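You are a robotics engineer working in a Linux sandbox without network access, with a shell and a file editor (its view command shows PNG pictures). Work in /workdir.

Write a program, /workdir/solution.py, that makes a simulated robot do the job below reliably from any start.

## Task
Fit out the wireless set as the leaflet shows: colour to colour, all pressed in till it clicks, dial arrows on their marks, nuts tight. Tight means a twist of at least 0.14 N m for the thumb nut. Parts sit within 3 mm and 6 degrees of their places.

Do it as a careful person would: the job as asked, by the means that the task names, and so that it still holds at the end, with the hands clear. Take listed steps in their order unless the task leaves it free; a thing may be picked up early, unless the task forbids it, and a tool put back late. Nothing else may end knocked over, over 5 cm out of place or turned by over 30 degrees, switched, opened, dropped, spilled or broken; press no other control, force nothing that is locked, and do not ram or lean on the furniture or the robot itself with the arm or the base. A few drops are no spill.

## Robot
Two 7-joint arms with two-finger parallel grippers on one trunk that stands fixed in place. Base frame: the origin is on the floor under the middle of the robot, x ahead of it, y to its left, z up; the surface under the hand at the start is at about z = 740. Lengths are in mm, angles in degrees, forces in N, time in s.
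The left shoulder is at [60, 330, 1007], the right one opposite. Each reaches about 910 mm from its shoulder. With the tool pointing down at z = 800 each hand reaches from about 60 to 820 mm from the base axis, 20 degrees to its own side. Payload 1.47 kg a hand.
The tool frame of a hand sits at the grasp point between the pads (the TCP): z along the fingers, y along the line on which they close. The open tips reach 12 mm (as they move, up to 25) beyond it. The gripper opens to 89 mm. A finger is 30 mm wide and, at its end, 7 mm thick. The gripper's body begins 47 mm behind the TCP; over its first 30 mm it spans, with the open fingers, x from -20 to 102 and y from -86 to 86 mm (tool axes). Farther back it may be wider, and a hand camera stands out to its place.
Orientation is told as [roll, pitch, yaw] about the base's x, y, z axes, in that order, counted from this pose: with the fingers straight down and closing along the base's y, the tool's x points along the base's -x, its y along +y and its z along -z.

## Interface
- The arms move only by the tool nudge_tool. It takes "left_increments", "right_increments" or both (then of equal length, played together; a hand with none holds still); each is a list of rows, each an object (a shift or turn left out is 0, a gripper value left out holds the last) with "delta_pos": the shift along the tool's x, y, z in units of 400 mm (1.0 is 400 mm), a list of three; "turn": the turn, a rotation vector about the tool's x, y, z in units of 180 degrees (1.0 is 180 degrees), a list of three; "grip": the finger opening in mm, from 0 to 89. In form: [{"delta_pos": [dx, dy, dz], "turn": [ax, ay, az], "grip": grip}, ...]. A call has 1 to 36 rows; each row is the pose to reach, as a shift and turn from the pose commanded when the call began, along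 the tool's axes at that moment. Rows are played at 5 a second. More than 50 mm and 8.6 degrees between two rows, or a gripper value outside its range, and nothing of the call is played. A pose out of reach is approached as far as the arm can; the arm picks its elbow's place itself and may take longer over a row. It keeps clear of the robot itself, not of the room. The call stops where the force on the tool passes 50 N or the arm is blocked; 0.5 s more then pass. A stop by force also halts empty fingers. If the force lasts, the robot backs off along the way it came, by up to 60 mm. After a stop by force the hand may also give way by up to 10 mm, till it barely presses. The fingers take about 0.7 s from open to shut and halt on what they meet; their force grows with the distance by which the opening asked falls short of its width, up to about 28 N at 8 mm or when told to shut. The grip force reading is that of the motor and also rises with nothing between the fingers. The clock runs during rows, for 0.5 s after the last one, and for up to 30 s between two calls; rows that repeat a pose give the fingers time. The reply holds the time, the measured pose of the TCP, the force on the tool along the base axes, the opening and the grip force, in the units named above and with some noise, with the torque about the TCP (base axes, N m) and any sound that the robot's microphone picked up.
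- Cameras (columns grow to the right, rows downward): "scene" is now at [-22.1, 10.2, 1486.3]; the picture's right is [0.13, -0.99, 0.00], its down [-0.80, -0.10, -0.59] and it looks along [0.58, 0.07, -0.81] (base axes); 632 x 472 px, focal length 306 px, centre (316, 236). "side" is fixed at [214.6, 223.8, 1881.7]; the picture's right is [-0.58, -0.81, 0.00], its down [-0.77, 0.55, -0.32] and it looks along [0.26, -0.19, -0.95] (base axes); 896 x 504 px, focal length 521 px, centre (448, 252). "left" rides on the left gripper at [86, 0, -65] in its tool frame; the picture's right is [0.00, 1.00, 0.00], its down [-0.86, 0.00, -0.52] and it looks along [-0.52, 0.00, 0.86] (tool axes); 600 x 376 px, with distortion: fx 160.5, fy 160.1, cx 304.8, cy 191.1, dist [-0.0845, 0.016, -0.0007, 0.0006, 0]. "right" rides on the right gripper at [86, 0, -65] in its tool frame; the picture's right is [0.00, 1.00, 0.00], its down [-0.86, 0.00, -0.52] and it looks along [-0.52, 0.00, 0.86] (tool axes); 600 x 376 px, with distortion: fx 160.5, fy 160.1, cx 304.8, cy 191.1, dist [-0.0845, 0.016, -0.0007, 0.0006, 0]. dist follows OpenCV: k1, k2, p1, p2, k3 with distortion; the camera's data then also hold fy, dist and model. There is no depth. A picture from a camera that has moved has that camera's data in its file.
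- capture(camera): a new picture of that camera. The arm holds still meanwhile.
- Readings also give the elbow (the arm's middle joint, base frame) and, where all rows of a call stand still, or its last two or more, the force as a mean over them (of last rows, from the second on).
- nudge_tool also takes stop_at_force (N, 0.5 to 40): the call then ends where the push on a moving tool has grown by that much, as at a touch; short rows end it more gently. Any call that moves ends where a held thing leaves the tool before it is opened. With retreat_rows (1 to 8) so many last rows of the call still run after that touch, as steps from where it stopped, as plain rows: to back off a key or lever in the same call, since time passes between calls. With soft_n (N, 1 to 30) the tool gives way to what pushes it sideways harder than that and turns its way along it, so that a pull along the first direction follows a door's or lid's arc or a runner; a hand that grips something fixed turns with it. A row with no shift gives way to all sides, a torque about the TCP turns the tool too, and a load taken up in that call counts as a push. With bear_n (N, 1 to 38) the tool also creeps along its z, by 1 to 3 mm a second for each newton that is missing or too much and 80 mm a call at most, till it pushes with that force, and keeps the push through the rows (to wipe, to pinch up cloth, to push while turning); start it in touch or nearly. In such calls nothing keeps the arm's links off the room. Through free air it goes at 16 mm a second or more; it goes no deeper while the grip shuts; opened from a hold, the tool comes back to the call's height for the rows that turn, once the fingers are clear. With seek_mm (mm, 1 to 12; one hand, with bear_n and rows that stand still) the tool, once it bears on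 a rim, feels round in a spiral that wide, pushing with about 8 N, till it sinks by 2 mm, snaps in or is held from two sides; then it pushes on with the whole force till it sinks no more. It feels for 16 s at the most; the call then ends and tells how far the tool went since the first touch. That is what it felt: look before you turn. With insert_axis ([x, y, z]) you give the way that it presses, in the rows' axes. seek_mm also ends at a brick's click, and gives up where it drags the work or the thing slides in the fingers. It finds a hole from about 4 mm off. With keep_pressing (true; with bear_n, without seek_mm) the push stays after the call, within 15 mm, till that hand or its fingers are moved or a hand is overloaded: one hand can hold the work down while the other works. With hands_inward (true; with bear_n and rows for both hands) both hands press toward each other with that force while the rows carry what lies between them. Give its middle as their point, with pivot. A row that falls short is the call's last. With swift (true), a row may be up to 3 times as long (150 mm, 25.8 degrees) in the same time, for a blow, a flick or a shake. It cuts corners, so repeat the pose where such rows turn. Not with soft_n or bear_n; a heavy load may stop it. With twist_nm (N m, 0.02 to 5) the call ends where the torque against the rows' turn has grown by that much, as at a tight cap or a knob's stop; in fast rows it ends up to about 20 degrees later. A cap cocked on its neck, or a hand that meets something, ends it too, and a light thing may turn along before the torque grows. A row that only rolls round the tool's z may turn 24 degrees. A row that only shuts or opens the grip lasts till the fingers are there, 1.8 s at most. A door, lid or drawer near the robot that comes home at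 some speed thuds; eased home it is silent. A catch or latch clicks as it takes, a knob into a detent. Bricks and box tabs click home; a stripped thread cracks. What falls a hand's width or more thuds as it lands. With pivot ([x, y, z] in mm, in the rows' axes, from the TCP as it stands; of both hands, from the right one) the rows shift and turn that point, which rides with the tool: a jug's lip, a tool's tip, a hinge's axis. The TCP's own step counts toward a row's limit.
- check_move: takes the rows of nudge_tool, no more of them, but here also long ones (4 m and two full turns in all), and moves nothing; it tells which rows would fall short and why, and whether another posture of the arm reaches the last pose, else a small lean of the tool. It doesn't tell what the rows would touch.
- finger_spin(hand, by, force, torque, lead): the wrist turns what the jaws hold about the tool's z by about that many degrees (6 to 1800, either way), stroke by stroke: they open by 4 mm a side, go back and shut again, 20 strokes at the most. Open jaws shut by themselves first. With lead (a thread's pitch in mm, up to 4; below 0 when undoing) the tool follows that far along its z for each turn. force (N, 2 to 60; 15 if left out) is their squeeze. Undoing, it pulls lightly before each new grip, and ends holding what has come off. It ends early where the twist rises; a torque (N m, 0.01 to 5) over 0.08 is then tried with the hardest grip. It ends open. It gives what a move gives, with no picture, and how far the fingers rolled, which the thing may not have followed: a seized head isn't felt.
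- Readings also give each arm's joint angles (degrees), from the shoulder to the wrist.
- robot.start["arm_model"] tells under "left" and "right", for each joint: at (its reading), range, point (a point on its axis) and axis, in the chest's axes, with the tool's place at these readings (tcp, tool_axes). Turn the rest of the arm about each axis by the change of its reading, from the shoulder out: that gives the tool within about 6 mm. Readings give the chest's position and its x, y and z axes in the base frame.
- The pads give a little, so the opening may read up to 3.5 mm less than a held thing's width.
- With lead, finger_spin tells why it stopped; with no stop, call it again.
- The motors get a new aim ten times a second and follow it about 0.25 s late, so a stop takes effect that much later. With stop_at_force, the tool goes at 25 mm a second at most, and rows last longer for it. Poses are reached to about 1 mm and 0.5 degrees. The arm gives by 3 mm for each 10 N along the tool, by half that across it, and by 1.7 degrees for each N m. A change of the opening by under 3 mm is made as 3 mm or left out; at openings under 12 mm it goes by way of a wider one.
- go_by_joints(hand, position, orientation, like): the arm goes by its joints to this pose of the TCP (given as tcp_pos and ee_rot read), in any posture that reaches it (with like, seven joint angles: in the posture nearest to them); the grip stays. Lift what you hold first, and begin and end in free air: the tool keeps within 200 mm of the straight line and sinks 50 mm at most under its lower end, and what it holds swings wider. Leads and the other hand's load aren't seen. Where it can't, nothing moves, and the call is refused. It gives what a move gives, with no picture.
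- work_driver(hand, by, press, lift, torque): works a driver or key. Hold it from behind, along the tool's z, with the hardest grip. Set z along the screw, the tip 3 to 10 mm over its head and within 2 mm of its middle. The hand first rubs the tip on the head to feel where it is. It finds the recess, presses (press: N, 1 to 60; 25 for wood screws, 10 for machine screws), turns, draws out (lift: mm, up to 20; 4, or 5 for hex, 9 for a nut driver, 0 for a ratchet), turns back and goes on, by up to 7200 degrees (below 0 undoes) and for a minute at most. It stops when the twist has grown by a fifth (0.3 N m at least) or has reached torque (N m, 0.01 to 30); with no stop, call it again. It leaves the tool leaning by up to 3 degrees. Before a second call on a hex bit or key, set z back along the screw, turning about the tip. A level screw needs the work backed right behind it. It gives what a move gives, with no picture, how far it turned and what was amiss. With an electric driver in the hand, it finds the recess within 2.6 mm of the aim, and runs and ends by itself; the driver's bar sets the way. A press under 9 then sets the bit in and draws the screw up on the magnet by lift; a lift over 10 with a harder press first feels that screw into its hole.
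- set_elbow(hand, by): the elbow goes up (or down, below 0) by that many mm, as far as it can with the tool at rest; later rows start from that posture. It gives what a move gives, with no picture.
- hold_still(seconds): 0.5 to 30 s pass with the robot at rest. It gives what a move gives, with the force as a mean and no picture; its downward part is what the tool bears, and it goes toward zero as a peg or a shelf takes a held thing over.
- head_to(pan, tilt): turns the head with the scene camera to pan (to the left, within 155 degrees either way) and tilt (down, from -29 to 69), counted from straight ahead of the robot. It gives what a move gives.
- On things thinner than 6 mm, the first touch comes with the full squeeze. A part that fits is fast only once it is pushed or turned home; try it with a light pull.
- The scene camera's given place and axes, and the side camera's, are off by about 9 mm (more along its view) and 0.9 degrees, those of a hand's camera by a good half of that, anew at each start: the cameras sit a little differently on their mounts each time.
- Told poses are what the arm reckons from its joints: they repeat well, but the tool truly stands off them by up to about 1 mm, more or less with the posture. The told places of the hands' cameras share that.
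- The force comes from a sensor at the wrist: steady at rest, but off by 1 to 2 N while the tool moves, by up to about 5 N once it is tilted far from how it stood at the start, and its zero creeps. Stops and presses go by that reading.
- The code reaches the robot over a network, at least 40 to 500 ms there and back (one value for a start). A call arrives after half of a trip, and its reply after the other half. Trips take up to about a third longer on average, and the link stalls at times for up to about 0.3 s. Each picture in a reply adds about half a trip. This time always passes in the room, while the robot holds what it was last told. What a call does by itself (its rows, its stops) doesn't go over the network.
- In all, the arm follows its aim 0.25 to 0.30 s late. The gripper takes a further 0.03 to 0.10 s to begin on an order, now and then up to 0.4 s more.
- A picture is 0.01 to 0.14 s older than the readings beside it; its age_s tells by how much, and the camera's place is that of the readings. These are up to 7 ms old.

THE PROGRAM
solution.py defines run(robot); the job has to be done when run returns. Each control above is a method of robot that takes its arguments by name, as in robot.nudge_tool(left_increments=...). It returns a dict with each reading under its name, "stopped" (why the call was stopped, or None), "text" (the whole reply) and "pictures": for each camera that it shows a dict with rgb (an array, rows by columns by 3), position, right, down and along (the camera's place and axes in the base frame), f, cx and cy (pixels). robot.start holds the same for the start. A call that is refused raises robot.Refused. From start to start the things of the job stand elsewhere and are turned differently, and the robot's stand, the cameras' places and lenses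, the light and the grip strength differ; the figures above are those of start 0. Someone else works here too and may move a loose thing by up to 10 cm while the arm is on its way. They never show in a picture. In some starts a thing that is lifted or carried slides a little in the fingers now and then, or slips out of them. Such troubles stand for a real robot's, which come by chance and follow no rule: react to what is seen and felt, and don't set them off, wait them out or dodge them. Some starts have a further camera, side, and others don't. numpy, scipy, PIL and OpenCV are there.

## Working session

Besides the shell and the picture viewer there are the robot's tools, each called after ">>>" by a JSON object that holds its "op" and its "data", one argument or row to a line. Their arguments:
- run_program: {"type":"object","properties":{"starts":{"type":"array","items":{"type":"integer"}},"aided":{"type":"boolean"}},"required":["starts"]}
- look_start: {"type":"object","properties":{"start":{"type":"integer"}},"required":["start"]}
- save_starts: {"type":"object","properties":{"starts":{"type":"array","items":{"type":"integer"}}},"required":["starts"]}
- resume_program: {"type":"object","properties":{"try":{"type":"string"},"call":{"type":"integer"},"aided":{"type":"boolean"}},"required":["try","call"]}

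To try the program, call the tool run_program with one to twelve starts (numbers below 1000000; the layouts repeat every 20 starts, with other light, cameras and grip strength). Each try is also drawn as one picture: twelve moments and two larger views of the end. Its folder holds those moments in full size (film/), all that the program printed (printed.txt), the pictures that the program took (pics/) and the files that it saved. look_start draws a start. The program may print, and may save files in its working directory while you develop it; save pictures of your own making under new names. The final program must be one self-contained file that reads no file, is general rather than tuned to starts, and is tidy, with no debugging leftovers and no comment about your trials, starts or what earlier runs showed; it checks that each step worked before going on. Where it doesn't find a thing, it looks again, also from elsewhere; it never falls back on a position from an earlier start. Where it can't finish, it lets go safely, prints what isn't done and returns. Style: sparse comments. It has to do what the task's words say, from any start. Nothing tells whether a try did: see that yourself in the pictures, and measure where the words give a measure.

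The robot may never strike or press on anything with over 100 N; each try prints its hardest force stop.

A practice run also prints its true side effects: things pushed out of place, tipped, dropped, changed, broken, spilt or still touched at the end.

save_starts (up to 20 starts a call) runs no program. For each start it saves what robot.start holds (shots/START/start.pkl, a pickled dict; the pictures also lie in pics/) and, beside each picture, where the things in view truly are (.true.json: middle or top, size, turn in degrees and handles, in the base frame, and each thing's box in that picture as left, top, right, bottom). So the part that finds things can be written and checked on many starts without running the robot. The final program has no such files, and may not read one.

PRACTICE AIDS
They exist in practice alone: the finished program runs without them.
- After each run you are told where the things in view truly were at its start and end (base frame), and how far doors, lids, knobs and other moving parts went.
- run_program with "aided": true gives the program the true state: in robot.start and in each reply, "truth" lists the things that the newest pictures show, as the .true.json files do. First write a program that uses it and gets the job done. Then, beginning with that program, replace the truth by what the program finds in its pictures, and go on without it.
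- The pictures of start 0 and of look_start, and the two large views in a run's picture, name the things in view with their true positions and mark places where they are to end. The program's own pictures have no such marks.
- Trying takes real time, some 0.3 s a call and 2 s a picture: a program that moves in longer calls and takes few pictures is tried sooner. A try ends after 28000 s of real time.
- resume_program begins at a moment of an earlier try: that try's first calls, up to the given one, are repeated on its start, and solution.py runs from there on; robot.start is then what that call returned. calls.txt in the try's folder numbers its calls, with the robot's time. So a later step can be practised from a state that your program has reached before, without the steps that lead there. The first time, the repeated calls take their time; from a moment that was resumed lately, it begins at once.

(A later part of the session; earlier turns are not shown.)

```bash
cd /workdir; cat src/j_arm.py src/k_grasp.py
```

```text
# ---------------------------------------------------------------- the arms

CAMERA = pose(np.array([[0, 1, 0], [-0.8551, 0, -0.5184], [-0.5184, 0, 0.8551]]).T, [86, 0, -65])
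BODY = np.array([(x, y, -63, 17) for x in (-6, 6) for y in (-33, 0, 33)]
                + [(0, -20, -105, 33), (0, 20, -105, 33), (0, 0, -145, 46), (0, 0, -200, 47), (0, 0, -255, 50), (92, 0, -74, 19), (62, 0, -105, 18)], float)
LIMB = np.array([np.eye(7)[a] * (1 - share) + np.eye(7)[b] * share
                 for a, b, share in ((4, 3, 0), (4, 3, 0.25), (4, 3, 0.5), (4, 3, 0.75), (4, 3, 1), (2, 0, 0.1), (2, 0, 0.5))])
LIMB_RADII = np.array([70, 62, 62, 62, 68, 62, 62.0])
TRUNK = post(75, 700, 1070, 60, 330) + post(75, 700, 1070, 60, -330) + post(60, 700, 1560, -30, 0) + box((-300, 160), (-700, 700), (0, 745))


def finger_spheres(width):
    """Centres and radii of spheres that fill both fingers; the first eight are the tips' corners."""
    finger = [(x, y, 0, 0) for x in (-15, 15) for y in (0, 7)] + [(x, 3.5, 3.5, 3.5) for x in (-11.5, -4, 4, 11.5)]
    finger += [(x, 4.5, back, 4.5) for x in (-10.5, 0, 10.5) for back in (12, 22, 33)]
    finger += [(x, 8.5, back, 8.5) for x in (-5, 5) for back in (48, 61)] + [(0, 19, 62, 10), (0, 31, 72, 11)]
    return np.array([(x, side * (width / 2 + y), tip_reach(width) - back, r) for x, y, back, r in finger for side in (-1, 1)])


def clearance(frames, spheres, world):
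    return np.min(world.distance(carry(frames, spheres[..., :3])) - spheres[..., 3], axis=-1)


def balls(centres, radii):
    return Solids(pose(pos=centres), np.outer(radii, (0.95, 0.95, 0.9)), np.ones(len(radii)))


class Arm:
    def __init__(self, robot, hand, state):
        self.robot, self.hand, self.state, self.camera = robot, hand, state, Camera()
        self.kin = Kinematics(robot.start["arm_model"][hand], pose(np.array(state["chest axes"]).T, state["chest position"]))
        self.side = np.sign(self.kin.shoulder[1])
        self.aim, self.stopped, self.load, self.hold, self.grasp = self.tool, None, None, None, None

    @property
    def tool(self):
        return pose(from_angles(self.state[f"{self.hand}_ee_rot"]), self.state[f"{self.hand}_tcp_pos"])

    @property
    def q(self):
        return np.array(self.state[f"{self.hand}_joint angles"], float)

    @property
    def width(self):
        return self.state[f"{self.hand}_grip_width"]

    @property
    def clicks(self):
        return self.state["clicks"]

    def call(self, control, **arguments):
        try:
            reply = getattr(self.robot, control)(**arguments)
        except self.robot.Refused as refusal:
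            raise Trouble(f"{control} was refused: {refusal}") from None
        self.state.update({key: value for key, value in reply.items() if key.startswith(HANDS)})
        self.state["clicks"] += any(line.startswith("heard") and ("snap" in line or "click" in line) for line in reply["text"].splitlines())
        self.stopped = reply["stopped"]
        if self.load:
            self.load.frame = self.tool @ self.hold

    def capture(self):
        return View(self.camera, self.robot.capture(camera=self.hand)["pictures"][self.hand], self.tool, self.width)

    def rows(self, targets, grip=None, step=30.0):
        """Rows that lead from the commanded pose through the targets."""
        frames = [self.aim]
        for target in targets:
            start, way = frames[-1], untwist(inverse(frames[-1]) @ target)
            count = int(max(1, np.ceil(np.linalg.norm(way[:3]) / step), np.ceil(np.linalg.norm(way[3:]) / min(8, step))))
            frames += [between(start, target, (k + 1) / count) for k in range(count)]
        if len(frames) > 37:
            return self.rows(targets, grip, step * 1.1)
        ways = [untwist(inverse(self.aim) @ frame) for frame in frames[1:]]
        extra = {} if grip is None else {"grip": float(np.clip(grip, 0, 89))}
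        return [{"delta_pos": (way[:3] / 400).tolist(), "turn": (way[3:] / 180).tolist(), **extra} for way in ways]

    def arrive(self, target):
        miss = untwist(inverse(target) @ self.tool)
        there = not self.stopped and np.linalg.norm(miss[:3]) < 1.6 and np.linalg.norm(miss[3:]) < 1
        self.aim = target if there else self.tool
        return there

    def nudge(self, *targets, grip=None, step=30.0, **options):
        """Move in straight lines; gives whether the tool got there."""
        self.call("nudge_tool", **{f"{self.hand}_increments": self.rows(targets, grip, step)}, **options)
        return self.arrive(targets[-1])

    def move(self, *targets, grip=None, step=10.0):
        """Move through free air, and make up for a miss."""
        if not (self.nudge(*targets, grip=grip, step=step) or self.stopped):
            self.nudge(targets[-1], step=step)
        if self.stopped:
            raise Trouble(f"the {self.hand} hand was stopped: {self.stopped}")

    def bear(self, force, seek):
        """Feel downward for a hole and push into it."""
        down = (-self.aim[2, :3]).tolist()
        self.call("nudge_tool", **{f"{self.hand}_increments": self.rows([self.aim] * 3)}, bear_n=force, seek_mm=seek, insert_axis=down)
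        self.aim = self.tool

    def grip(self, width):
        self.call("nudge_tool", **{f"{self.hand}_increments": [{"grip": float(np.clip(width, 0, 89))}]})

    def spheres(self):
        load = [] if self.load is None else [np.pad(carry(self.hold, self.load.kind.shape.skin[::5, :3]), ((0, 0), (0, 1)), constant_values=3)]
        return np.concatenate([finger_spheres(self.width)[np.r_[0:8, 34:46]], BODY] + load)

    def solids(self):
        limb = balls(LIMB @ self.kin.forward(self.q)[1], LIMB_RADII)
        hand = (gripper_solids(self.width) + balls(BODY[6:, :3], BODY[6:, 3])).moved(self.tool)
        return limb + hand + (self.load.solids if self.load else Solids())

    def limb_clearance(self, places, world):
        return np.min((world + TRUNK).distance(LIMB[:5] @ places) - LIMB_RADII[:5], axis=-1)

    def reach(self, tools, world, near=None, step=10.0, cling=1.0):
        """For each tool pose the cost of its best posture (infinite without one), and that posture."""
        costs, best = np.full(len(tools), np.inf), np.zeros((len(tools), 7))
        index, q, slack = self.kin.postures(tools, step) if len(tools) else ([], None, None)
        if not len(index):
            return costs, best
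        places, room = self.kin.forward(q)[1], np.minimum(q - self.kin.low, self.kin.high - q)
        cost = (np.sum((np.maximum(25 - room, 0) / 12) ** 2, axis=1) + (np.maximum(30 - slack, 0) / 16) ** 2
                + (np.maximum(20 - np.abs(q[:, 5]), 0) / 12) ** 2 + (np.maximum(1300 - places[:, 3, 2], 0) / 170) ** 2
                + (np.maximum(8 - np.abs(q[:, 1]), 0) / 8) ** 2 + (q[:, 2] / 80) ** 2 + np.abs(q[:, 4]) / 200)
        if near is not None:
            cost += cling * (np.max(np.abs(q - near), axis=1) / 100 + np.sum(np.abs(q - near)[:, :6], axis=1) / 300)
        order = np.lexsort((cost, index))
        order = order[(np.arange(len(order)) - np.searchsorted(index[order], index[order]) < 6) & (slack[order] > 4) & (room[order].min(axis=1) > 6)]
        order = order[self.limb_clearance(places[order], world[world.halves.max(axis=1) > 50]) > 8][::-1]
        costs[index[order]], best[index[order]] = cost[order], q[order]
        return costs, best

    def clear_way(self, a, b, world, bounds):
        """Whether the joints can turn evenly from a to b without the arm coming nearer to things than it must."""
        tools, places = self.kin.forward(np.linspace(a, b, int(np.max(np.abs(b - a)) / 4) + 3))
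        gap = np.minimum(clearance(tools, self.spheres(), world + TRUNK), self.limb_clearance(places, world))
        gone = np.linspace(0, 1, len(gap)) * (np.linalg.norm(tools[-1, :3, 3] - tools[0, :3, 3]) + np.max(np.abs(b - a)))
        need = np.minimum(25, np.minimum(gap[0] - 3 + 0.15 * gone, gap[-1] - 3 + 0.15 * gone[::-1]))
        return np.all(gap >= need) and (bounds is None or np.all(bounds(tools[:, :3, 3]) | (np.minimum(gone, gone[::-1]) < 70)))

    def find_way(self, goal, world, bounds):
        """Postures by which to pass to the goal, if need be high above the work."""
        start = self.q
        if self.clear_way(start, goal, world, bounds):
            return [goal]
        lifts = []
        for q, tool in zip((start, goal), self.kin.forward([start, goal])[0]):
            inward = unit((np.array([480, self.side * 100, 0]) - tool[:3, 3]) * (1, 1, 0))
            tools = shifted(tool, np.array([(up * Z + aside * inward) for up in (50, 110, 190, 280) for aside in (0, 60, 140)]))
            cost, found = self.reach(tools, world, q, 4.0)
            good = np.isfinite(cost) & (clearance(tools, self.spheres(), world + TRUNK) > 15)
            lifts.append([q] + [via for via in found[good] if self.clear_way(q, via, world, None)])
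        tools = pose(spin(Z, np.arange(0, 360, 45))[:, None] @ TOOL_DOWN, [(430, self.side * y, 1080) for y in (0, 180, 360)]).reshape(-1, 4, 4)
        cost, found = self.reach(tools, world, (start + goal) / 2)
        ways = [[a, b] for a in lifts[0] for b in lifts[1]]
        ways += [[a, via, b] for a in lifts[0][::3] for b in lifts[1][::3] for via in found[np.isfinite(cost)]]

        def length(way):
            turns = np.max(np.abs(np.diff([start, *way, goal], axis=0)), axis=1)
            return turns.sum() + 40 * np.sum(turns > 0)

        ways.sort(key=length)
        for limits in (bounds, None):
            for way in ways[:300]:
                if all(self.clear_way(a, b, world, limits) for a, b in zip(way, way[1:])):
                    return [q for q in way if q is not start and q is not goal] + [goal]
        raise Trouble("no clear way")

    def swing(self, q, tool):
        """Go by the joints, in stages short enough to keep near straight lines."""
        path, turn = self.kin.forward(np.linspace(self.q, q, 11))[0], np.abs(q - self.q).max()
        points = path[:, :3, 3]
        bulge = np.linalg.norm(points - np.linspace(points[0], points[-1], 11), axis=1).max()
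        if bulge < 140 and points[:, 2].min() > points[[0, -1], 2].min() - 30:
            with suppress(Trouble):
                self.call("go_by_joints", hand=self.hand, position=tool[:3, 3].tolist(), orientation=to_angles(tool[:3, :3]), like=q.tolist())
                return self.arrive(tool)
        if turn < 30:
            return self.nudge(*path[2:-1:2], tool, step=20)
        half = (self.q + q) / 2
        self.swing(half, path[5])
        if not self.stopped and np.abs(self.q - half).max() < 15:
            self.swing(q, tool)

    def travel(self, q, tool, world, bounds=None):
        """Follow a clear way to the tool pose, planning anew where the arm strays from it."""
        for _ in range(3):
            for via in self.find_way(q, world, bounds):
                self.swing(via, tool if via is q else self.kin.forward(via)[0])
                if self.stopped:
                    raise Trouble(f"the {self.hand} arm was stopped: {self.stopped}")
                if np.abs(self.q - via).max() > 15:
                    break
            miss = untwist(inverse(tool) @ self.tool)
            if np.abs(miss).max() < 5:
                return
        raise Trouble(f"the {self.hand} arm did not get there")


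# ---------------------------------------------------------------- grasps

def stretch_of(low, high):
    """Contact points along a part's axis, and the length that each stands for."""
    count = max(3, round((high - low) / 2))
    return np.outer(low + (np.arange(count) + 0.5) / count * (high - low), Z), (high - low) / count


def annulus(inner, outer, step):
    points = level_grid(pose(), outer, outer, 0, step).reshape(-1, 3)
    radii = np.linalg.norm(points, axis=1)
    return points[(radii >= inner) & (radii <= outer)][:, (0, 2, 1)], step ** 2 / 8


def grips_of(name):
    """Where the pads can take a part: the turn that brings y onto the closing line, the width, the contact, and a cost."""
    across, endwise, sideways = np.eye(3), spin(X, 90), spin(Z, 90)
    if name == "link":
        return [(across, 16, (np.array([(x, 0, z) for x in range(-44, 45, 4) for z in (-1.5, 0, 1.5)]), 1.6), 0)]
    if name.endswith("coil"):
        radius, (line, length) = COIL_RADII[name.split()[0]], stretch_of(-9, 9)
        return [(sideways, 19, annulus(15, radius - 1, 4), 0), (across, 2 * radius, (line[:, ::-1], length), 0.8)]
    if name.endswith("valve"):
        widest = 31 if name.startswith("orange") else 20
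        return [(across, 43.5, (stretch_of(widest - 5, widest + 5)[0], 2.8), 0)]
    if name.endswith("plug"):
        return [(across, 14, stretch_of(-7, 17), 0), (endwise, 37.7, annulus(0, 3, 1.5), 2)]
    return {"nut": [(across, 21.7, stretch_of(-3.3, 7.5), 0), (across, 14, stretch_of(-7.5, -3.3), 0), (endwise, 15, annulus(2.5, 7, 2), 1)],
            "cartridge": [(across, 12.2, stretch_of(-27, 27), 0)],
            "knob": [(across, 24, stretch_of(-11.3, 10.6), 0), (endwise, 22.8, annulus(3, 11, 3), 1)],
            "dial": [(across, 34.4, stretch_of(-7, 10.3), 0), (across, 61.6, (stretch_of(-11.3, -9.8)[0], 1.5), 2)]}[name]


class Grasps:
    """The tool poses in which a kind of part can be held, in the part's frame; each stands for all its copies about z."""
    GAP = 3.0

    def __init__(self, kind):
        self.copies = pose(spin(Z, np.arange(0, 360, 15 if kind.round else 180)))
        grips, rows = grips_of(kind.name), []
        for way, ((turn, width, (points, length), extra), lean) in enumerate(itertools.product(grips, range(0, 360, 15))):
            rot, fingers, found = spin(Y, lean) @ TOOL_DOWN, finger_spheres(width), []
            across, deep = points @ rot[:, 0], points @ rot[:, 2]
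            middle = points.mean(axis=0) * (width != 37.7) @ rot[:, 0]
            for aside, depth in itertools.product(np.arange(-40, 41, 4), (2.5, 3.5, 5, 7, 9, 12, 16, 21, 28)):
                u, d = across - middle - aside, deep.min() + depth - deep
                contact = np.clip(np.minimum(15 - np.abs(u), np.minimum(d, 37 - d)), 0, 5) / 5 * length
                if contact.sum() > 0.9:
                    origin = rot @ (middle + aside, 0, deep.min() + depth - tip_reach(width))
                    centre = turn @ (contact @ points) / contact.sum()
                    cost = extra + 1.5 * np.log(max(1, 14 / contact.sum())) + abs(contact @ u) / contact.sum() / 20 + np.linalg.norm(centre) / 50
                    found.append((cost + abs(depth - 16) / 100, pose(turn @ rot, turn @ origin), width, way, centre))
            gaps_left = clearance(np.array([row[1] for row in found]), np.r_[fingers, BODY[:6]], kind.shape.solids) if found else []
            found = sorted((row for row, gap in zip(found, gaps_left) if gap > -0.7), key=lambda row: row[0])
            rows += found[:3] + found[3::1 + len(found) // 28]
        self.cost, self.frames, self.width, self.way, self.centre = (np.array(column) for column in zip(*rows))
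        self.fingers = np.array([np.r_[finger_spheres(width)[:8], finger_spheres(width + 2 * self.GAP)] for width in self.width])
        self.leaders = np.unique(self.way, return_index=True)[1]
        self.way = np.searchsorted(self.way[self.leaders], self.way)

    def frame(self, index):
        copy, k = np.divmod(index, len(self.frames))
        return self.copies[copy] @ self.frames[k]

    def judge(self, frame, world, arms, steepest=95.0, ease=60.0):
        """The cost of each grasp [arm, copy, grasp] with the part at this frame, tilts costing more the less the ease."""
        tools = (frame @ self.copies)[:, None] @ self.frames[self.leaders]
        tilt, place = angle_between(tools[..., :3, 2], -Z), frame[:3, 3]
        world, ways = world.near(place, 700), np.full((len(arms),) + tilt.shape, np.inf)
        wide, close = (world + TRUNK).near(place, 330), world.near(place, 135)
        free = tilt <= steepest
        free[free] = clearance(tools[free], BODY, wide) > -15
        for k, arm in enumerate(arms):
            ways[k][free] = arm.reach(shifted(tools[free], 40 * Z), world)[0] + (tilt[free] / ease) ** 2
        cost = ways[:, :, self.way] + self.cost
        copy, k = np.nonzero(np.isfinite(cost).any(axis=0))
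        tools = (frame @ self.copies)[copy] @ self.frames[k]
        tops = close.frames[:, 2, 3] + close.halves[:, 2]
        flat = (np.abs(close.frames[:, 2, 2]) > 0.999) & (close.halves[:, 0] > 50) & (tops < place[2])
        low = clearance(tools, self.fingers[k, :16], close[flat])
        copy, k, tools, low = (column[low > 0.7] for column in (copy, k, tools, low))
        near = np.minimum(clearance(tools, self.fingers[k], close[~flat]), 4 + clearance(tools, self.fingers[k], close[flat]))
        body = clearance(tools, BODY, wide)
        risk = np.full(cost.shape[1:], np.inf)
        risk[copy, k] = np.where((near > 0.7) & (body > 3), np.maximum(2 - low, 0) / 2 + (np.maximum(5 - near, 0) / 3) ** 2 + (np.maximum(15 - body, 0) / 10) ** 2, np.inf)
        return cost + risk

    def apart(self, first, second):
        """How far two grippers keep from each other when they hold the part by these grasps."""
        relative = inverse(self.frame(first)) @ self.frame(second)
        first, second = np.broadcast_arrays(first % len(self.frames), second % len(self.frames))
        gap = np.full(len(relative), -1.0)
        for width in np.unique(self.width[first]):
            pick = (self.width[first] == width) & (relative[:, 2, 2] < 0.3)
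            hand = gripper_solids(width) + gripper_solids(width + 10)[1:] + balls(BODY[6:, :3], BODY[6:, 3])
            gap[pick] = clearance(relative[pick], self.fingers[second[pick], :24], hand[:9])
            pick &= gap > 1.5
            gap[pick] = np.minimum(clearance(relative[pick], self.fingers[second[pick]], hand), clearance(relative[pick], BODY, hand) / 3)
        return gap

    def hand_over(self, taking, giving, dice):
        """The cheapest pair of grasps, out of these two tables of costs, in which two hands can hold the part at once."""
        options = []
        for table in (taking, giving):
            ranks = (table + dice.uniform(0, 0.3, table.shape)).argsort(axis=0).argsort(axis=0)
            options.append(np.flatnonzero(np.isfinite(table) & (ranks < 4)))
        if not (len(options[0]) and len(options[1])):
            return np.inf, None, None
        first, second = (dice.choice(option, 6000) for option in options)
        for sweep in range(5):
            gap = self.apart(first, second)
            cost = np.where(gap > 1.8, taking.flat[first] + giving.flat[second] + (np.maximum(6 - gap, 0) / 3) ** 2, np.inf)
            best = cost.min(), first[cost.argmin()], second[cost.argmin()]
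            if np.isinf(best[0]):
                break
            first, second = np.broadcast_arrays(*((options[0], best[2]) if sweep % 2 else (best[1], options[1])))
        return best
```

```bash
cd /workdir; cat src/l_plan.py src/m_look.py
```

```text
# ---------------------------------------------------------------- planning

@dataclass(eq=False)
class Seat:
    """Where a part belongs, in the case's frame; how far above that it enters, and below what height it is surely in."""
    kind: Kind
    frame: np.ndarray
    entry: float
    snug: float
    done: bool = False

    @property
    def force(self):
        return 10 if self.kind.name in ("link", "nut") else 38


def leaflet():
    upright = np.eye(3)
    steps = [("link", np.mean(STUDS, axis=0), 829.5, 17, 5, upright)]
    steps += [("nut", stud, 839.2, 12, 9, upright) for stud in STUDS]
    steps += [("cartridge", CLIPS, 828, 15, 6, spin(Y, 90))]
    steps += [("knob", shaft, 832, 13, 8, upright) for shaft in KNOB_SHAFTS]
    steps += [("dial", shaft, 832, 13, 8, upright) for shaft in DIAL_SHAFTS]
    steps += [(f"{paint} plug", place, 839.2, 11, 6.5, upright) for paint, *place in PLUG_SOCKETS]
    steps += [(f"{paint} coil", place, 844.5 + COIL_RADII[paint], 12, 7, upright) for paint, *place in COIL_SOCKETS]
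    steps += [(f"{paint} valve", place, 867, 17, 4.5, spin(Z, -90)) for paint, *place in VALVE_SOCKETS]
    return [Seat(KINDS[name], pose(rot, [*place, z]), entry, snug) for name, place, z, entry, snug, rot in steps]


@dataclass
class Grip:
    arm: Arm
    frame: np.ndarray
    width: float


@dataclass
class Move:
    """A part's way from where it lies to a seat or a resting place, by one grip or by two with a change of hands."""
    cost: float = np.inf
    grips: tuple = ()
    target: np.ndarray = None
    seat: Seat = None


class Planner:
    def __init__(self, room, arms, parts):
        self.room, self.arms, self.parts, self.dice = room, arms, parts, np.random.default_rng(0)

    def ground(self, *without):
        held = [arm.load for arm in self.arms]
        return self.room.ground() + union(part.solids for part in self.parts if part not in (*without, *held))

    def world(self, *without):
        return self.ground(*without) + self.room.fittings() + self.room.walls()

    def takings(self, part, *without):
        """The costs of the grasps where the part lies; those like the ones that missed it cost more."""
        start, grasps = levelled(part.kind, part.frame), part.kind.grasps
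        cost, tools = grasps.judge(start, self.world(part, *without), self.arms), (start @ grasps.copies)[:, None] @ grasps.frames
        for tool in part.missed:
            lean, roll = (angle_between(tools[..., :3, k], tool[:3, k]) for k in (2, 1))
            cost += 3 * np.exp(-(lean ** 2 + wrap(roll, 180) ** 2) / 30 ** 2)
        return cost

    def join(self, part, taking, giving, target, keyed):
        """The best move, given the costs of the grasps where the part lies and at the target."""
        grasps, spare = part.kind.grasps, inverse(part.frame) @ levelled(part.kind, part.frame)
        free = giving if keyed else np.broadcast_to(giving.min(axis=1, keepdims=True), giving.shape)
        total = taking + free
        arm, index = np.divmod(total.argmin(), total[0].size)
        cost, holds = total.min(), [(arm, index)]
        for first, second in ((0, 1), (1, 0)):
            if taking[first].min() + free[second].min() + 4.5 < cost:
                pair, take, give = grasps.hand_over(taking[first], free[second], self.dice)
                if pair + 3 < cost:
                    cost, holds = pair + 3, [(first, take), (second, give)]
        if np.isinf(cost):
            return Move()
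        arm, (copy, k) = holds[-1][0], np.divmod(holds[-1][1], len(grasps.frames))
        if not keyed:
            target = target @ grasps.copies[giving[arm, :, k].argmin()] @ inverse(grasps.copies[copy])
        grips = [Grip(self.arms[arm], spare @ grasps.frame(index), grasps.width[index % len(grasps.frames)]) for arm, index in holds]
        return Move(cost, grips, target @ inverse(spare))

    def resting_places(self, part, tilt, toward, world, count=5):
        """Poses in open places on the table, the trays or the panel, the handiest first."""
        room, shape = self.room, part.kind.shape
        points = shape.hull @ spin(Y, tilt).T
        radius, height = np.linalg.norm(points[:, :2], axis=1).max(), -points[:, 2].min()
        spots = level_grid(pose(pos=[(room.near + room.far) / 2, (room.left + room.right) / 2, 0]),
                           (room.far - room.near) / 2, (room.left - room.right) / 2, 0, 15).reshape(-1, 3)
        spots[:, 2] = room.level(spots)
        rims = spots[:, None] + circle(8) * (radius + 12)
        spots = spots[np.all((room.level(rims) == spots[:, 2:]) & room.inside(rims, 20), axis=1)]
        distances = world.distances(spots + 10 * Z)
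        rise = world.frames[:, 2, 3] + dot(np.abs(world.frames[:, 2, :3]), world.halves) - spots[:, 2:]
        space, elbow_room = (np.where(rise > least, distances, 1e3).min(axis=1) - radius for least in (2, 60))
        cost = np.linalg.norm(spots - toward, axis=1) / 250 - np.minimum(space, 50) / 25 - np.minimum(elbow_room, 130) / 50 + (spots[:, 2] > TRAY)
        chosen = []
        for spot in spots[space > 8][np.argsort(cost[space > 8])]:
            if len(chosen) < count and all(np.linalg.norm(spot - other) > 110 for other in chosen):
                chosen.append(spot)
        yaws = (0,) if tilt % 180 == 0 and part.kind.round else (0, 180, 90, 270)
        return [pose(spin(Z, yaw) @ spin(Y, tilt), spot + height * Z) for spot in chosen for yaw in yaws]

    def route(self, part, seat, ready=True):
        """The next move that brings the part toward its seat; one that is not ready has to be stood up first."""
        kind, grasps, world = part.kind, part.kind.grasps, self.world(part)
        start, taking = levelled(kind, part.frame), self.takings(part)
        if np.isinf(taking.min()):
            return Move()
        keyed = kind.keyed and ready
        home = self.room.case @ seat.frame @ (inverse(part.frame) @ start if keyed else pose())
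        lever = np.linalg.norm((grasps.centre @ seat.frame[:3, :3].T)[:, :2], axis=1) / 15
        homes = [home, home @ REVERSE][:1 + (kind.name == "cartridge")]
        givings = [grasps.judge(frame, world, self.arms, {"nut": 1, "valve": 31}.get(kind.sort, 65), 38) + lever for frame in homes]
        best = min((self.join(part, taking, giving, frame, keyed) for frame, giving in zip(homes, givings) if ready), key=lambda move: move.cost, default=Move())
        best.seat, onward = seat, np.min(givings, axis=(0, 2))
        for rest in self.resting_places(part, kind.rests[0], (start + home)[:3, 3] / 2, world) if best.cost > 8 else ():
            there = grasps.judge(rest, world, self.arms)
            rest_of_way = np.min(there.min(axis=1) + onward) + 1
            if np.isinf(rest_of_way) and np.isinf(best.cost):
                rest_of_way = there.min() + 30
            if taking.min() + there.min() + rest_of_way < best.cost:
                move = self.join(part, taking, there, rest, False)
                move.cost += rest_of_way
                best = min(best, move, key=lambda move: move.cost)
            if best.cost < taking.min() + onward.min() + 9:
                break
        return best

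    def put_aside(self, part, away_from):
        """A move that lays the part down in the open, much as it lies now."""
        kind, world = part.kind, self.world(part)
        start = levelled(kind, part.frame)
        taking, best = self.takings(part), Move()
        tilt = kind.rests[(spin(Y, np.array(kind.rests))[:, 2] @ start[2, :3]).argmax()]
        tilts = dict.fromkeys([kind.rests[0]] if kind.sort == "coil" or tilt == 46 else [kind.rests[0], tilt])
        for tilt in tilts if np.isfinite(taking.min()) else ():
            for rest in self.resting_places(part, tilt, start[:3, 3], world + post(90, TABLE, PANEL, *away_from[:2]), 3):
                best = min(best, self.join(part, taking, kind.grasps.judge(rest, world, self.arms), rest, False), key=lambda move: move.cost)
                if best.cost < taking.min() + 6:
                    return best
        return best

    def in_the_way(self, part):
        """Loose neighbours without which the part could be taken much more safely, the worst first."""
        def best(*without):
            return self.takings(part, *without).min()

        near = [other for other in self.parts if other is not part and not other.seat and other.solids.distance(part.frame[:3, 3]) < 90]
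        if not near or best(*near) + 4 >= best():
            return []
        return sorted(near, key=lambda other: (best(other), other.solids.distance(part.frame[:3, 3])))


# ---------------------------------------------------------------- looking

PARKED, MOST_SWEEPS = (330, 440, 1130), 15
VALVE_KEY = Shape(2).block((12.7, 13.1), (-1.5, 1.5), (-35, -21), "white").block((13, 19.5), (-1.5, 1.5), (-38.5, -35.5), "white")


def eye_pose(eye, yaw, down):
    """The tool pose that brings its camera to this place, looking along the yaw and so many degrees down."""
    rot = spin(Z, yaw) @ spin(Y, np.subtract(down, 58.8)) @ TOOL_DOWN
    return pose(rot, eye - turned(rot, CAMERA[:3, 3]))


def stiff(shift, turn, rot=np.eye(3)):
    """A stiffness for refine, from how far a pose may be off along and about the axes of rot."""
    axes = np.kron(np.eye(2), rot)
    return axes @ np.diag(4 / np.square(np.r_[np.broadcast_to(shift, 3), np.broadcast_to(turn, 3)])) @ axes.T


def corrected(view, seen, true):
    """The view, moved so that what it showed at one frame lies at the other."""
    view = copy(view)
    view.told = true @ inverse(seen) @ view.told
    return view


def unseen_side(views, place):
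    return 0.7 * Z - unit(sum((unit(view.eye - place) for view in views), 0 * Z) * (1, 1, 0))


def best_spin(kind, frame, views, cover, span=180):
    """The frame spun about its axis to where the arrow or key shows, and how plainly it shows."""
    views = [corrected(view, shifted(frame, seen[:3, 3] - frame[:3, 3]), frame) for view in views
             for seen in refine(kind.shape, frame[None], [view], (2, 1.5, 1), cover, stiff(1.0, 0.2))]
    shape, cover = (VALVE_KEY, cover + kind.shape.solids.grown(-1).moved(frame)) if kind.sort == "valve" else (kind.shape, cover)
    frames = frame @ pose(spin(Z, np.arange(-span, span, 1.0)))
    scores = np.sqrt(edge_score(shape, frames, views, cover) * skin_score(shape, frames, views, cover))
    return frames[ndimage.gaussian_filter1d(scores, 2).argmax()], scores.max()


class Lookout:
    """Keeps track of where things are, and moves the arms among them."""

    def __init__(self, robot):
        state = dict(robot.start, clicks=0)
        self.arms = [Arm(robot, hand, state) for hand in HANDS]
        self.parts = [Part(seat.kind) for seat in leaflet()]
        self.room, self.planner, self.ghosts, self.sweeps = None, None, [], 0

    def other(self, arm):
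        return self.arms[arm is self.arms[0]]

    def loose(self):
        return [part for part in self.parts if not part.seat]

    def world(self, arm):
        things = self.planner.world() if self.planner else box((200, 1500), (-1500, 1500), (0, 1010))
        return things + self.other(arm).solids()

    def cover(self, part):
        """What may hide the part from a camera."""
        return self.planner.world(part).grown(-0.7).near(part.frame[:3, 3], 200)

    def go(self, arm, tool, then=None):
        """Travel to the tool pose, in a posture that also suits the pose that is to follow."""
        world = self.world(arm)
        first, (q,) = arm.reach((tool if then is None else then)[None], world, arm.q, 2.5)
        second, (q,) = arm.reach(tool[None], world, q, 1.25, 6.0)
        if np.isinf(first + second):
            raise Trouble("out of reach")
        arm.travel(q, tool, world, self.room.inside if arm.load else None)

    def park(self, arm):
        place = np.multiply(PARKED, (1, arm.side, 1))
        if np.linalg.norm(arm.tool[:3, 3] - place) > 20:
            tools = pose(spin(Z, np.arange(0, 360, 30)) @ TOOL_DOWN, place)
            self.go(arm, tools[arm.reach(tools, Solids(), arm.q, cling=3.0)[0].argmin()])

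    def use(self, arm):
        """Have the other arm keep out of this one's way."""
        if not self.other(arm).load:
            self.park(self.other(arm))

    def peek(self, arm, tool, room=0.0):
        """A picture from this pose, raised till the hand has so much room; none if the arm can't get there."""
        with suppress(Trouble):
            if arm.load:
                return []
            self.use(arm)
            if arm.width < 85:
                arm.grip(89)
            tools = shifted(tool, np.outer(np.arange(0, 150, 5), Z))
            self.go(arm, tools[np.argmax(clearance(tools, arm.spheres(), self.planner.world()) > room)])
            return [arm.capture()]
        return []

    def overview(self):
        """Views from high above, and the case's frame as they show it."""
        views = []
        for x, apart, yaw, down in ((314, 330, 0, 59), (560, 340, 180, 79), (480, 250, 180, 85), (640, 420, 180, 70)):
            for arm in self.arms:
                with suppress(Trouble):
                    self.go(arm, eye_pose([x, 70 + arm.side * apart, 1160], yaw, down))
                    views.append(arm.capture())
            if len(views) >= 4:
                case, likeness = spot_case(views)
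                if likeness > 0.2:
                    return views, case
        raise Trouble("the set was not found")

    def view_panel(self, case):
        views = []
        for arm in self.arms:
            for yaw, down in ((-100, 60), (-140, 85), (180, 50), (130, 85), (90, 75)):
                eye = case[:3, 3] + (-20, 80 * arm.side, PANEL) - 195 * spin(Z, arm.side * yaw) @ spin(Y, down) @ X
                views += self.peek(arm, eye_pose(np.minimum(eye, (self.room.far - 45, 1e4, 1e4)), arm.side * yaw, down), 38)
        return views

    def survey(self):
        """Find the set, tune the cameras on its panel, and find the parts."""
        views, case = self.overview()
        room = self.room = Room(case)
        room.extras = box((0, 1500), (-1500, 1500), (0, 865))
        self.planner = Planner(room, self.arms, self.parts)
        close = self.view_panel(case)
        room.case, agreeing = calibrate(close, case, [arm.camera for arm in self.arms])
        if agreeing.mean() < 0.5:
            raise Trouble("the panel was not recognised")
        for arm in self.arms:
            balance(close, room.case, arm.camera)
        room.trays = np.array([find_tray(views, room.case, end) for end in (-1, 1)])
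        low = self.sweep()
        room.measure(views + low)
        room.measure_back(views + low, Solids())
        self.find(self.parts, low)
        found = [part for part in self.parts if part.frame is not None]
        room.measure_back(views + low, union(part.solids for part in found))
        room.holders = union(HOLDERS[part.kind.name].moved(levelled(part.kind, part.frame)) for part in found
                             if part.kind.name in HOLDERS and room.level(part.frame[:3, 3]) == TRAY)

    def sweep(self):
        """Low views all over the table, from other places each time."""
        (_, right, _), (far, left, _) = self.room.spread()
        ahead, aside, down = ((0, 0, 74), (-40, 70, 88), (20, -60, 58))[self.sweeps % 3]
        self.sweeps += 1
        xs, ys = far + ahead - np.array([50, 150, 250, 350]), np.linspace(left + 30, right - 30, 6) + aside
        lanes = [(self.arms[0], ys[2::-1]), (self.arms[1], ys[3:])]
        return [view for arm, own in lanes for lane, y in enumerate(own) for x in xs[::(-1) ** lane]
                for view in self.peek(arm, eye_pose([x, y, 898 + down], 180, down), 10)]

    def find(self, parts, views, near=None, ghosts=()):
        """Look for these parts in the views, all over the table or about a place, but not where the ghosts are."""
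        room = self.room
        low, high = np.array([room.near, room.right, 0]), np.array([room.far + 70, room.left, PANEL + 1 if self.sweeps > 1 else TRAY + 1])
        if near is not None:
            low, high = np.maximum(low, near - 170), np.r_[np.minimum(high, near + 170)[:2], PANEL + 1]
        for part in parts:
            part.frame = None
        if parts and views and np.all(high - low > 40):
            find_parts(parts, [part for part in self.parts if part not in parts] + list(ghosts), views, room, low, high)

    def look(self, place, size, count, without=(), wanted=(), downs=(35, 52, 70), distances=(90, 125, 170)):
        """Pictures of a place from several sides, the first ones from about the wanted directions."""
        yaw, down, distance, aside, lower = np.array(list(itertools.product(range(0, 360, 30), downs, distances, (-35, 0, 35), (0, 15)))).T
        rays, arms = spin(Z, yaw) @ spin(Y, down) @ X, [arm for arm in self.arms if not arm.load]
        eyes = place - rays * (distance + size)[:, None]
        tools, spheres = eye_pose(eyes, yaw + aside, down + lower), np.r_[finger_spheres(89)[np.r_[0:8, 34:46]], BODY]
        points, holder = place + np.r_[circle(5) * 0.6, [0.4 * Z]] * size, union(arm.solids() for arm in self.arms if arm.load)
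        cover = self.planner.world(*without).grown(-0.7) + union(gripper_solids(arm.width).moved(arm.tool) for arm in self.arms if arm.load)
        cost = distance / 40 + np.abs(aside) / 50 + 8 * cover.near(place, 200).hide(*np.broadcast_arrays(points, eyes[:, None])).mean(axis=1)
        tips = carry(tools, spheres[:8, :3])
        cost[(clearance(tools, spheres, self.planner.world() + holder.grown(10) + TRUNK) < 15) | np.any(tips[..., 2] < self.room.level(tips) + 40, axis=1)] = np.inf
        views, wanted = [], list(wanted)
        for _ in range(count + 4):
            total = cost + (angle_between(-rays, wanted[len(views)]) / 12 if len(views) < len(wanted) else 0)
            best = np.argsort(total)[:200]
            costs = np.array([arm.reach(tools[best], self.room.walls() + holder, arm.q)[0] + total[best]
                              + 2 * (bool(views) and arm.camera is not views[-1].camera) for arm in arms])
            if np.isinf(costs.min()):
                break
            pick = best[costs.min(axis=0).argmin()]
            new = self.peek(arms[costs.min(axis=1).argmin()], tools[pick])
            cost += (9 if new else 2) * np.maximum(1 - angle_between(rays, rays[pick]) / 100, 0) ** 2
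            cost[pick], views = np.inf, views + new
            if len(views) == count:
                break
        return views

    def size_up(self, part, views):
        """Fit the part afresh near where it was taken to be; gives whether it is there."""
        kind, place = part.kind, part.frame[:3, 3]
        cover, ground = self.cover(part), self.planner.ground(part).near(place, 90)
        if not views:
            return False
        fits = [polish(kind, part.frame[None], views, cover, ground)]
        if fits[0][1] < kind.sure or kind.sort in ("nut", "knob", "dial", "plug"):
            patch = kind.patches[0]
            fits.append(fit_at(kind, patch, carry(fits[0][0], patch.anchors).mean(axis=0), views, cover, ground))
        frame, part.score = max(fits, key=lambda fit: fit[1])
        there = part.score > kind.sure * max(0.6, 0.8 - 0.05 * part.troubles)
        if there:
            part.frame = frame
        return there

    def inspect(self, part):
        """Make sure of the poses of the part and its neighbours from close by; gives whether its arrow or key, if any, is known too."""
        kind, place, axis = part.kind, part.frame[:3, 3], part.frame[:3, 2]
        ends = [axis + 0.6 * Z, 0.6 * Z - axis] if kind.name == "knob" and abs(axis[2]) < 0.6 else []
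        views = self.look(place, kind.size, 3, without=[part], wanted=ends)
        there = self.size_up(part, views)
        if 0.5 * kind.sure < part.score < 0.9 * kind.sure:
            views += self.look(place, kind.size, 2, without=[part], wanted=[unseen_side(views, place)])
            there = self.size_up(part, views)
        if not there:
            self.lose(part)
            self.seek_near(part, place)
            raise Trouble(f"the {kind.name} was not where it had been seen")
        for other in self.loose():
            if other is not part and other.solids.distance(place) < kind.size + 35 and not self.size_up(other, views):
                frame = other.frame
                self.find([other], views, place)
                other.frame = other.frame if other.frame is not None and other.score > other.kind.sure else frame
        return not kind.keyed or (part.frame[2, 2] > (0.97 if kind.sort == "valve" else 0.3) and self.find_key(part, views))

    def find_key(self, part, views):
        """Spin the part's frame to its arrow or key; gives whether that was seen."""
        kind, place = part.kind, part.frame[:3, 3]
        for _ in range(3):
            frame, plainness = best_spin(kind, part.frame, views, self.cover(part))
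            if plainness > 0.3:
                break
            views += self.look(place, kind.size, 1, without=[part], wanted=[unseen_side(views, place)])
        else:
            return False
        if kind.sort == "valve":
            views += self.look(carry(frame, [(17, 0, -32)])[0], 10, 1, without=[part], wanted=[frame[:3, 0] + 0.7 * Z])
            frame = best_spin(kind, frame, views, self.cover(part), 25)[0]
        part.frame = frame
        return True

    def lose(self, part):
        self.ghosts.append(Part(part.kind, part.frame))
        part.frame = None

    def seek_near(self, part, place):
        place = place * (1, 1, 0) + (self.room.level(place) + 15) * Z
        self.find([part], self.look(place, 70, 4, downs=(55, 75), distances=(130, 160)), place)

    def follow_case(self, views, start=None, reaches=(5, 3, 2)):
        """The case's frame as these views show it, if they do."""
        cover = union(part.solids for part in self.parts).grown(1).moved(inverse(self.room.case))
        case, agreeing = calibrate(views, self.room.case if start is None else start, (), reaches, cover)
        return (case, True) if agreeing.sum() > 25 and agreeing.mean() > 0.5 else (self.room.case, False)

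    def review(self):
        """Sweep the table again: follow the case, check the loose parts and look for the missing ones."""
        views, room = self.sweep(), self.room
        close = best_views(views, room.case[:3, 3] + PANEL * Z, Solids(), 6)
        case, seen = self.follow_case(close)
        if not seen:
            case = self.follow_case(close, spot_case(close)[0], (12, 8, 5, 3, 2))[0]
        for part in self.parts:
            if part.seat:
                part.frame = case @ inverse(room.case) @ part.frame
        room.case = case
        lost = [part for part in self.loose() if part.frame is None or not self.size_up(part, best_views(views, part.frame[:3, 3], self.cover(part), 6))]
        self.find(lost, views, ghosts=self.ghosts)
        self.ghosts = []

    def locate(self, kind):
        """The loose part of this kind that was seen best; sweeps the table for it if need be."""
        for tries in range(4):
            seen = [part for part in self.loose() if part.kind is kind and part.frame is not None]
            if seen:
                return max(seen, key=lambda part: part.score - part.troubles / 10)
            if tries < 3 and self.sweeps < MOST_SWEEPS:
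                self.review()
        return None
```

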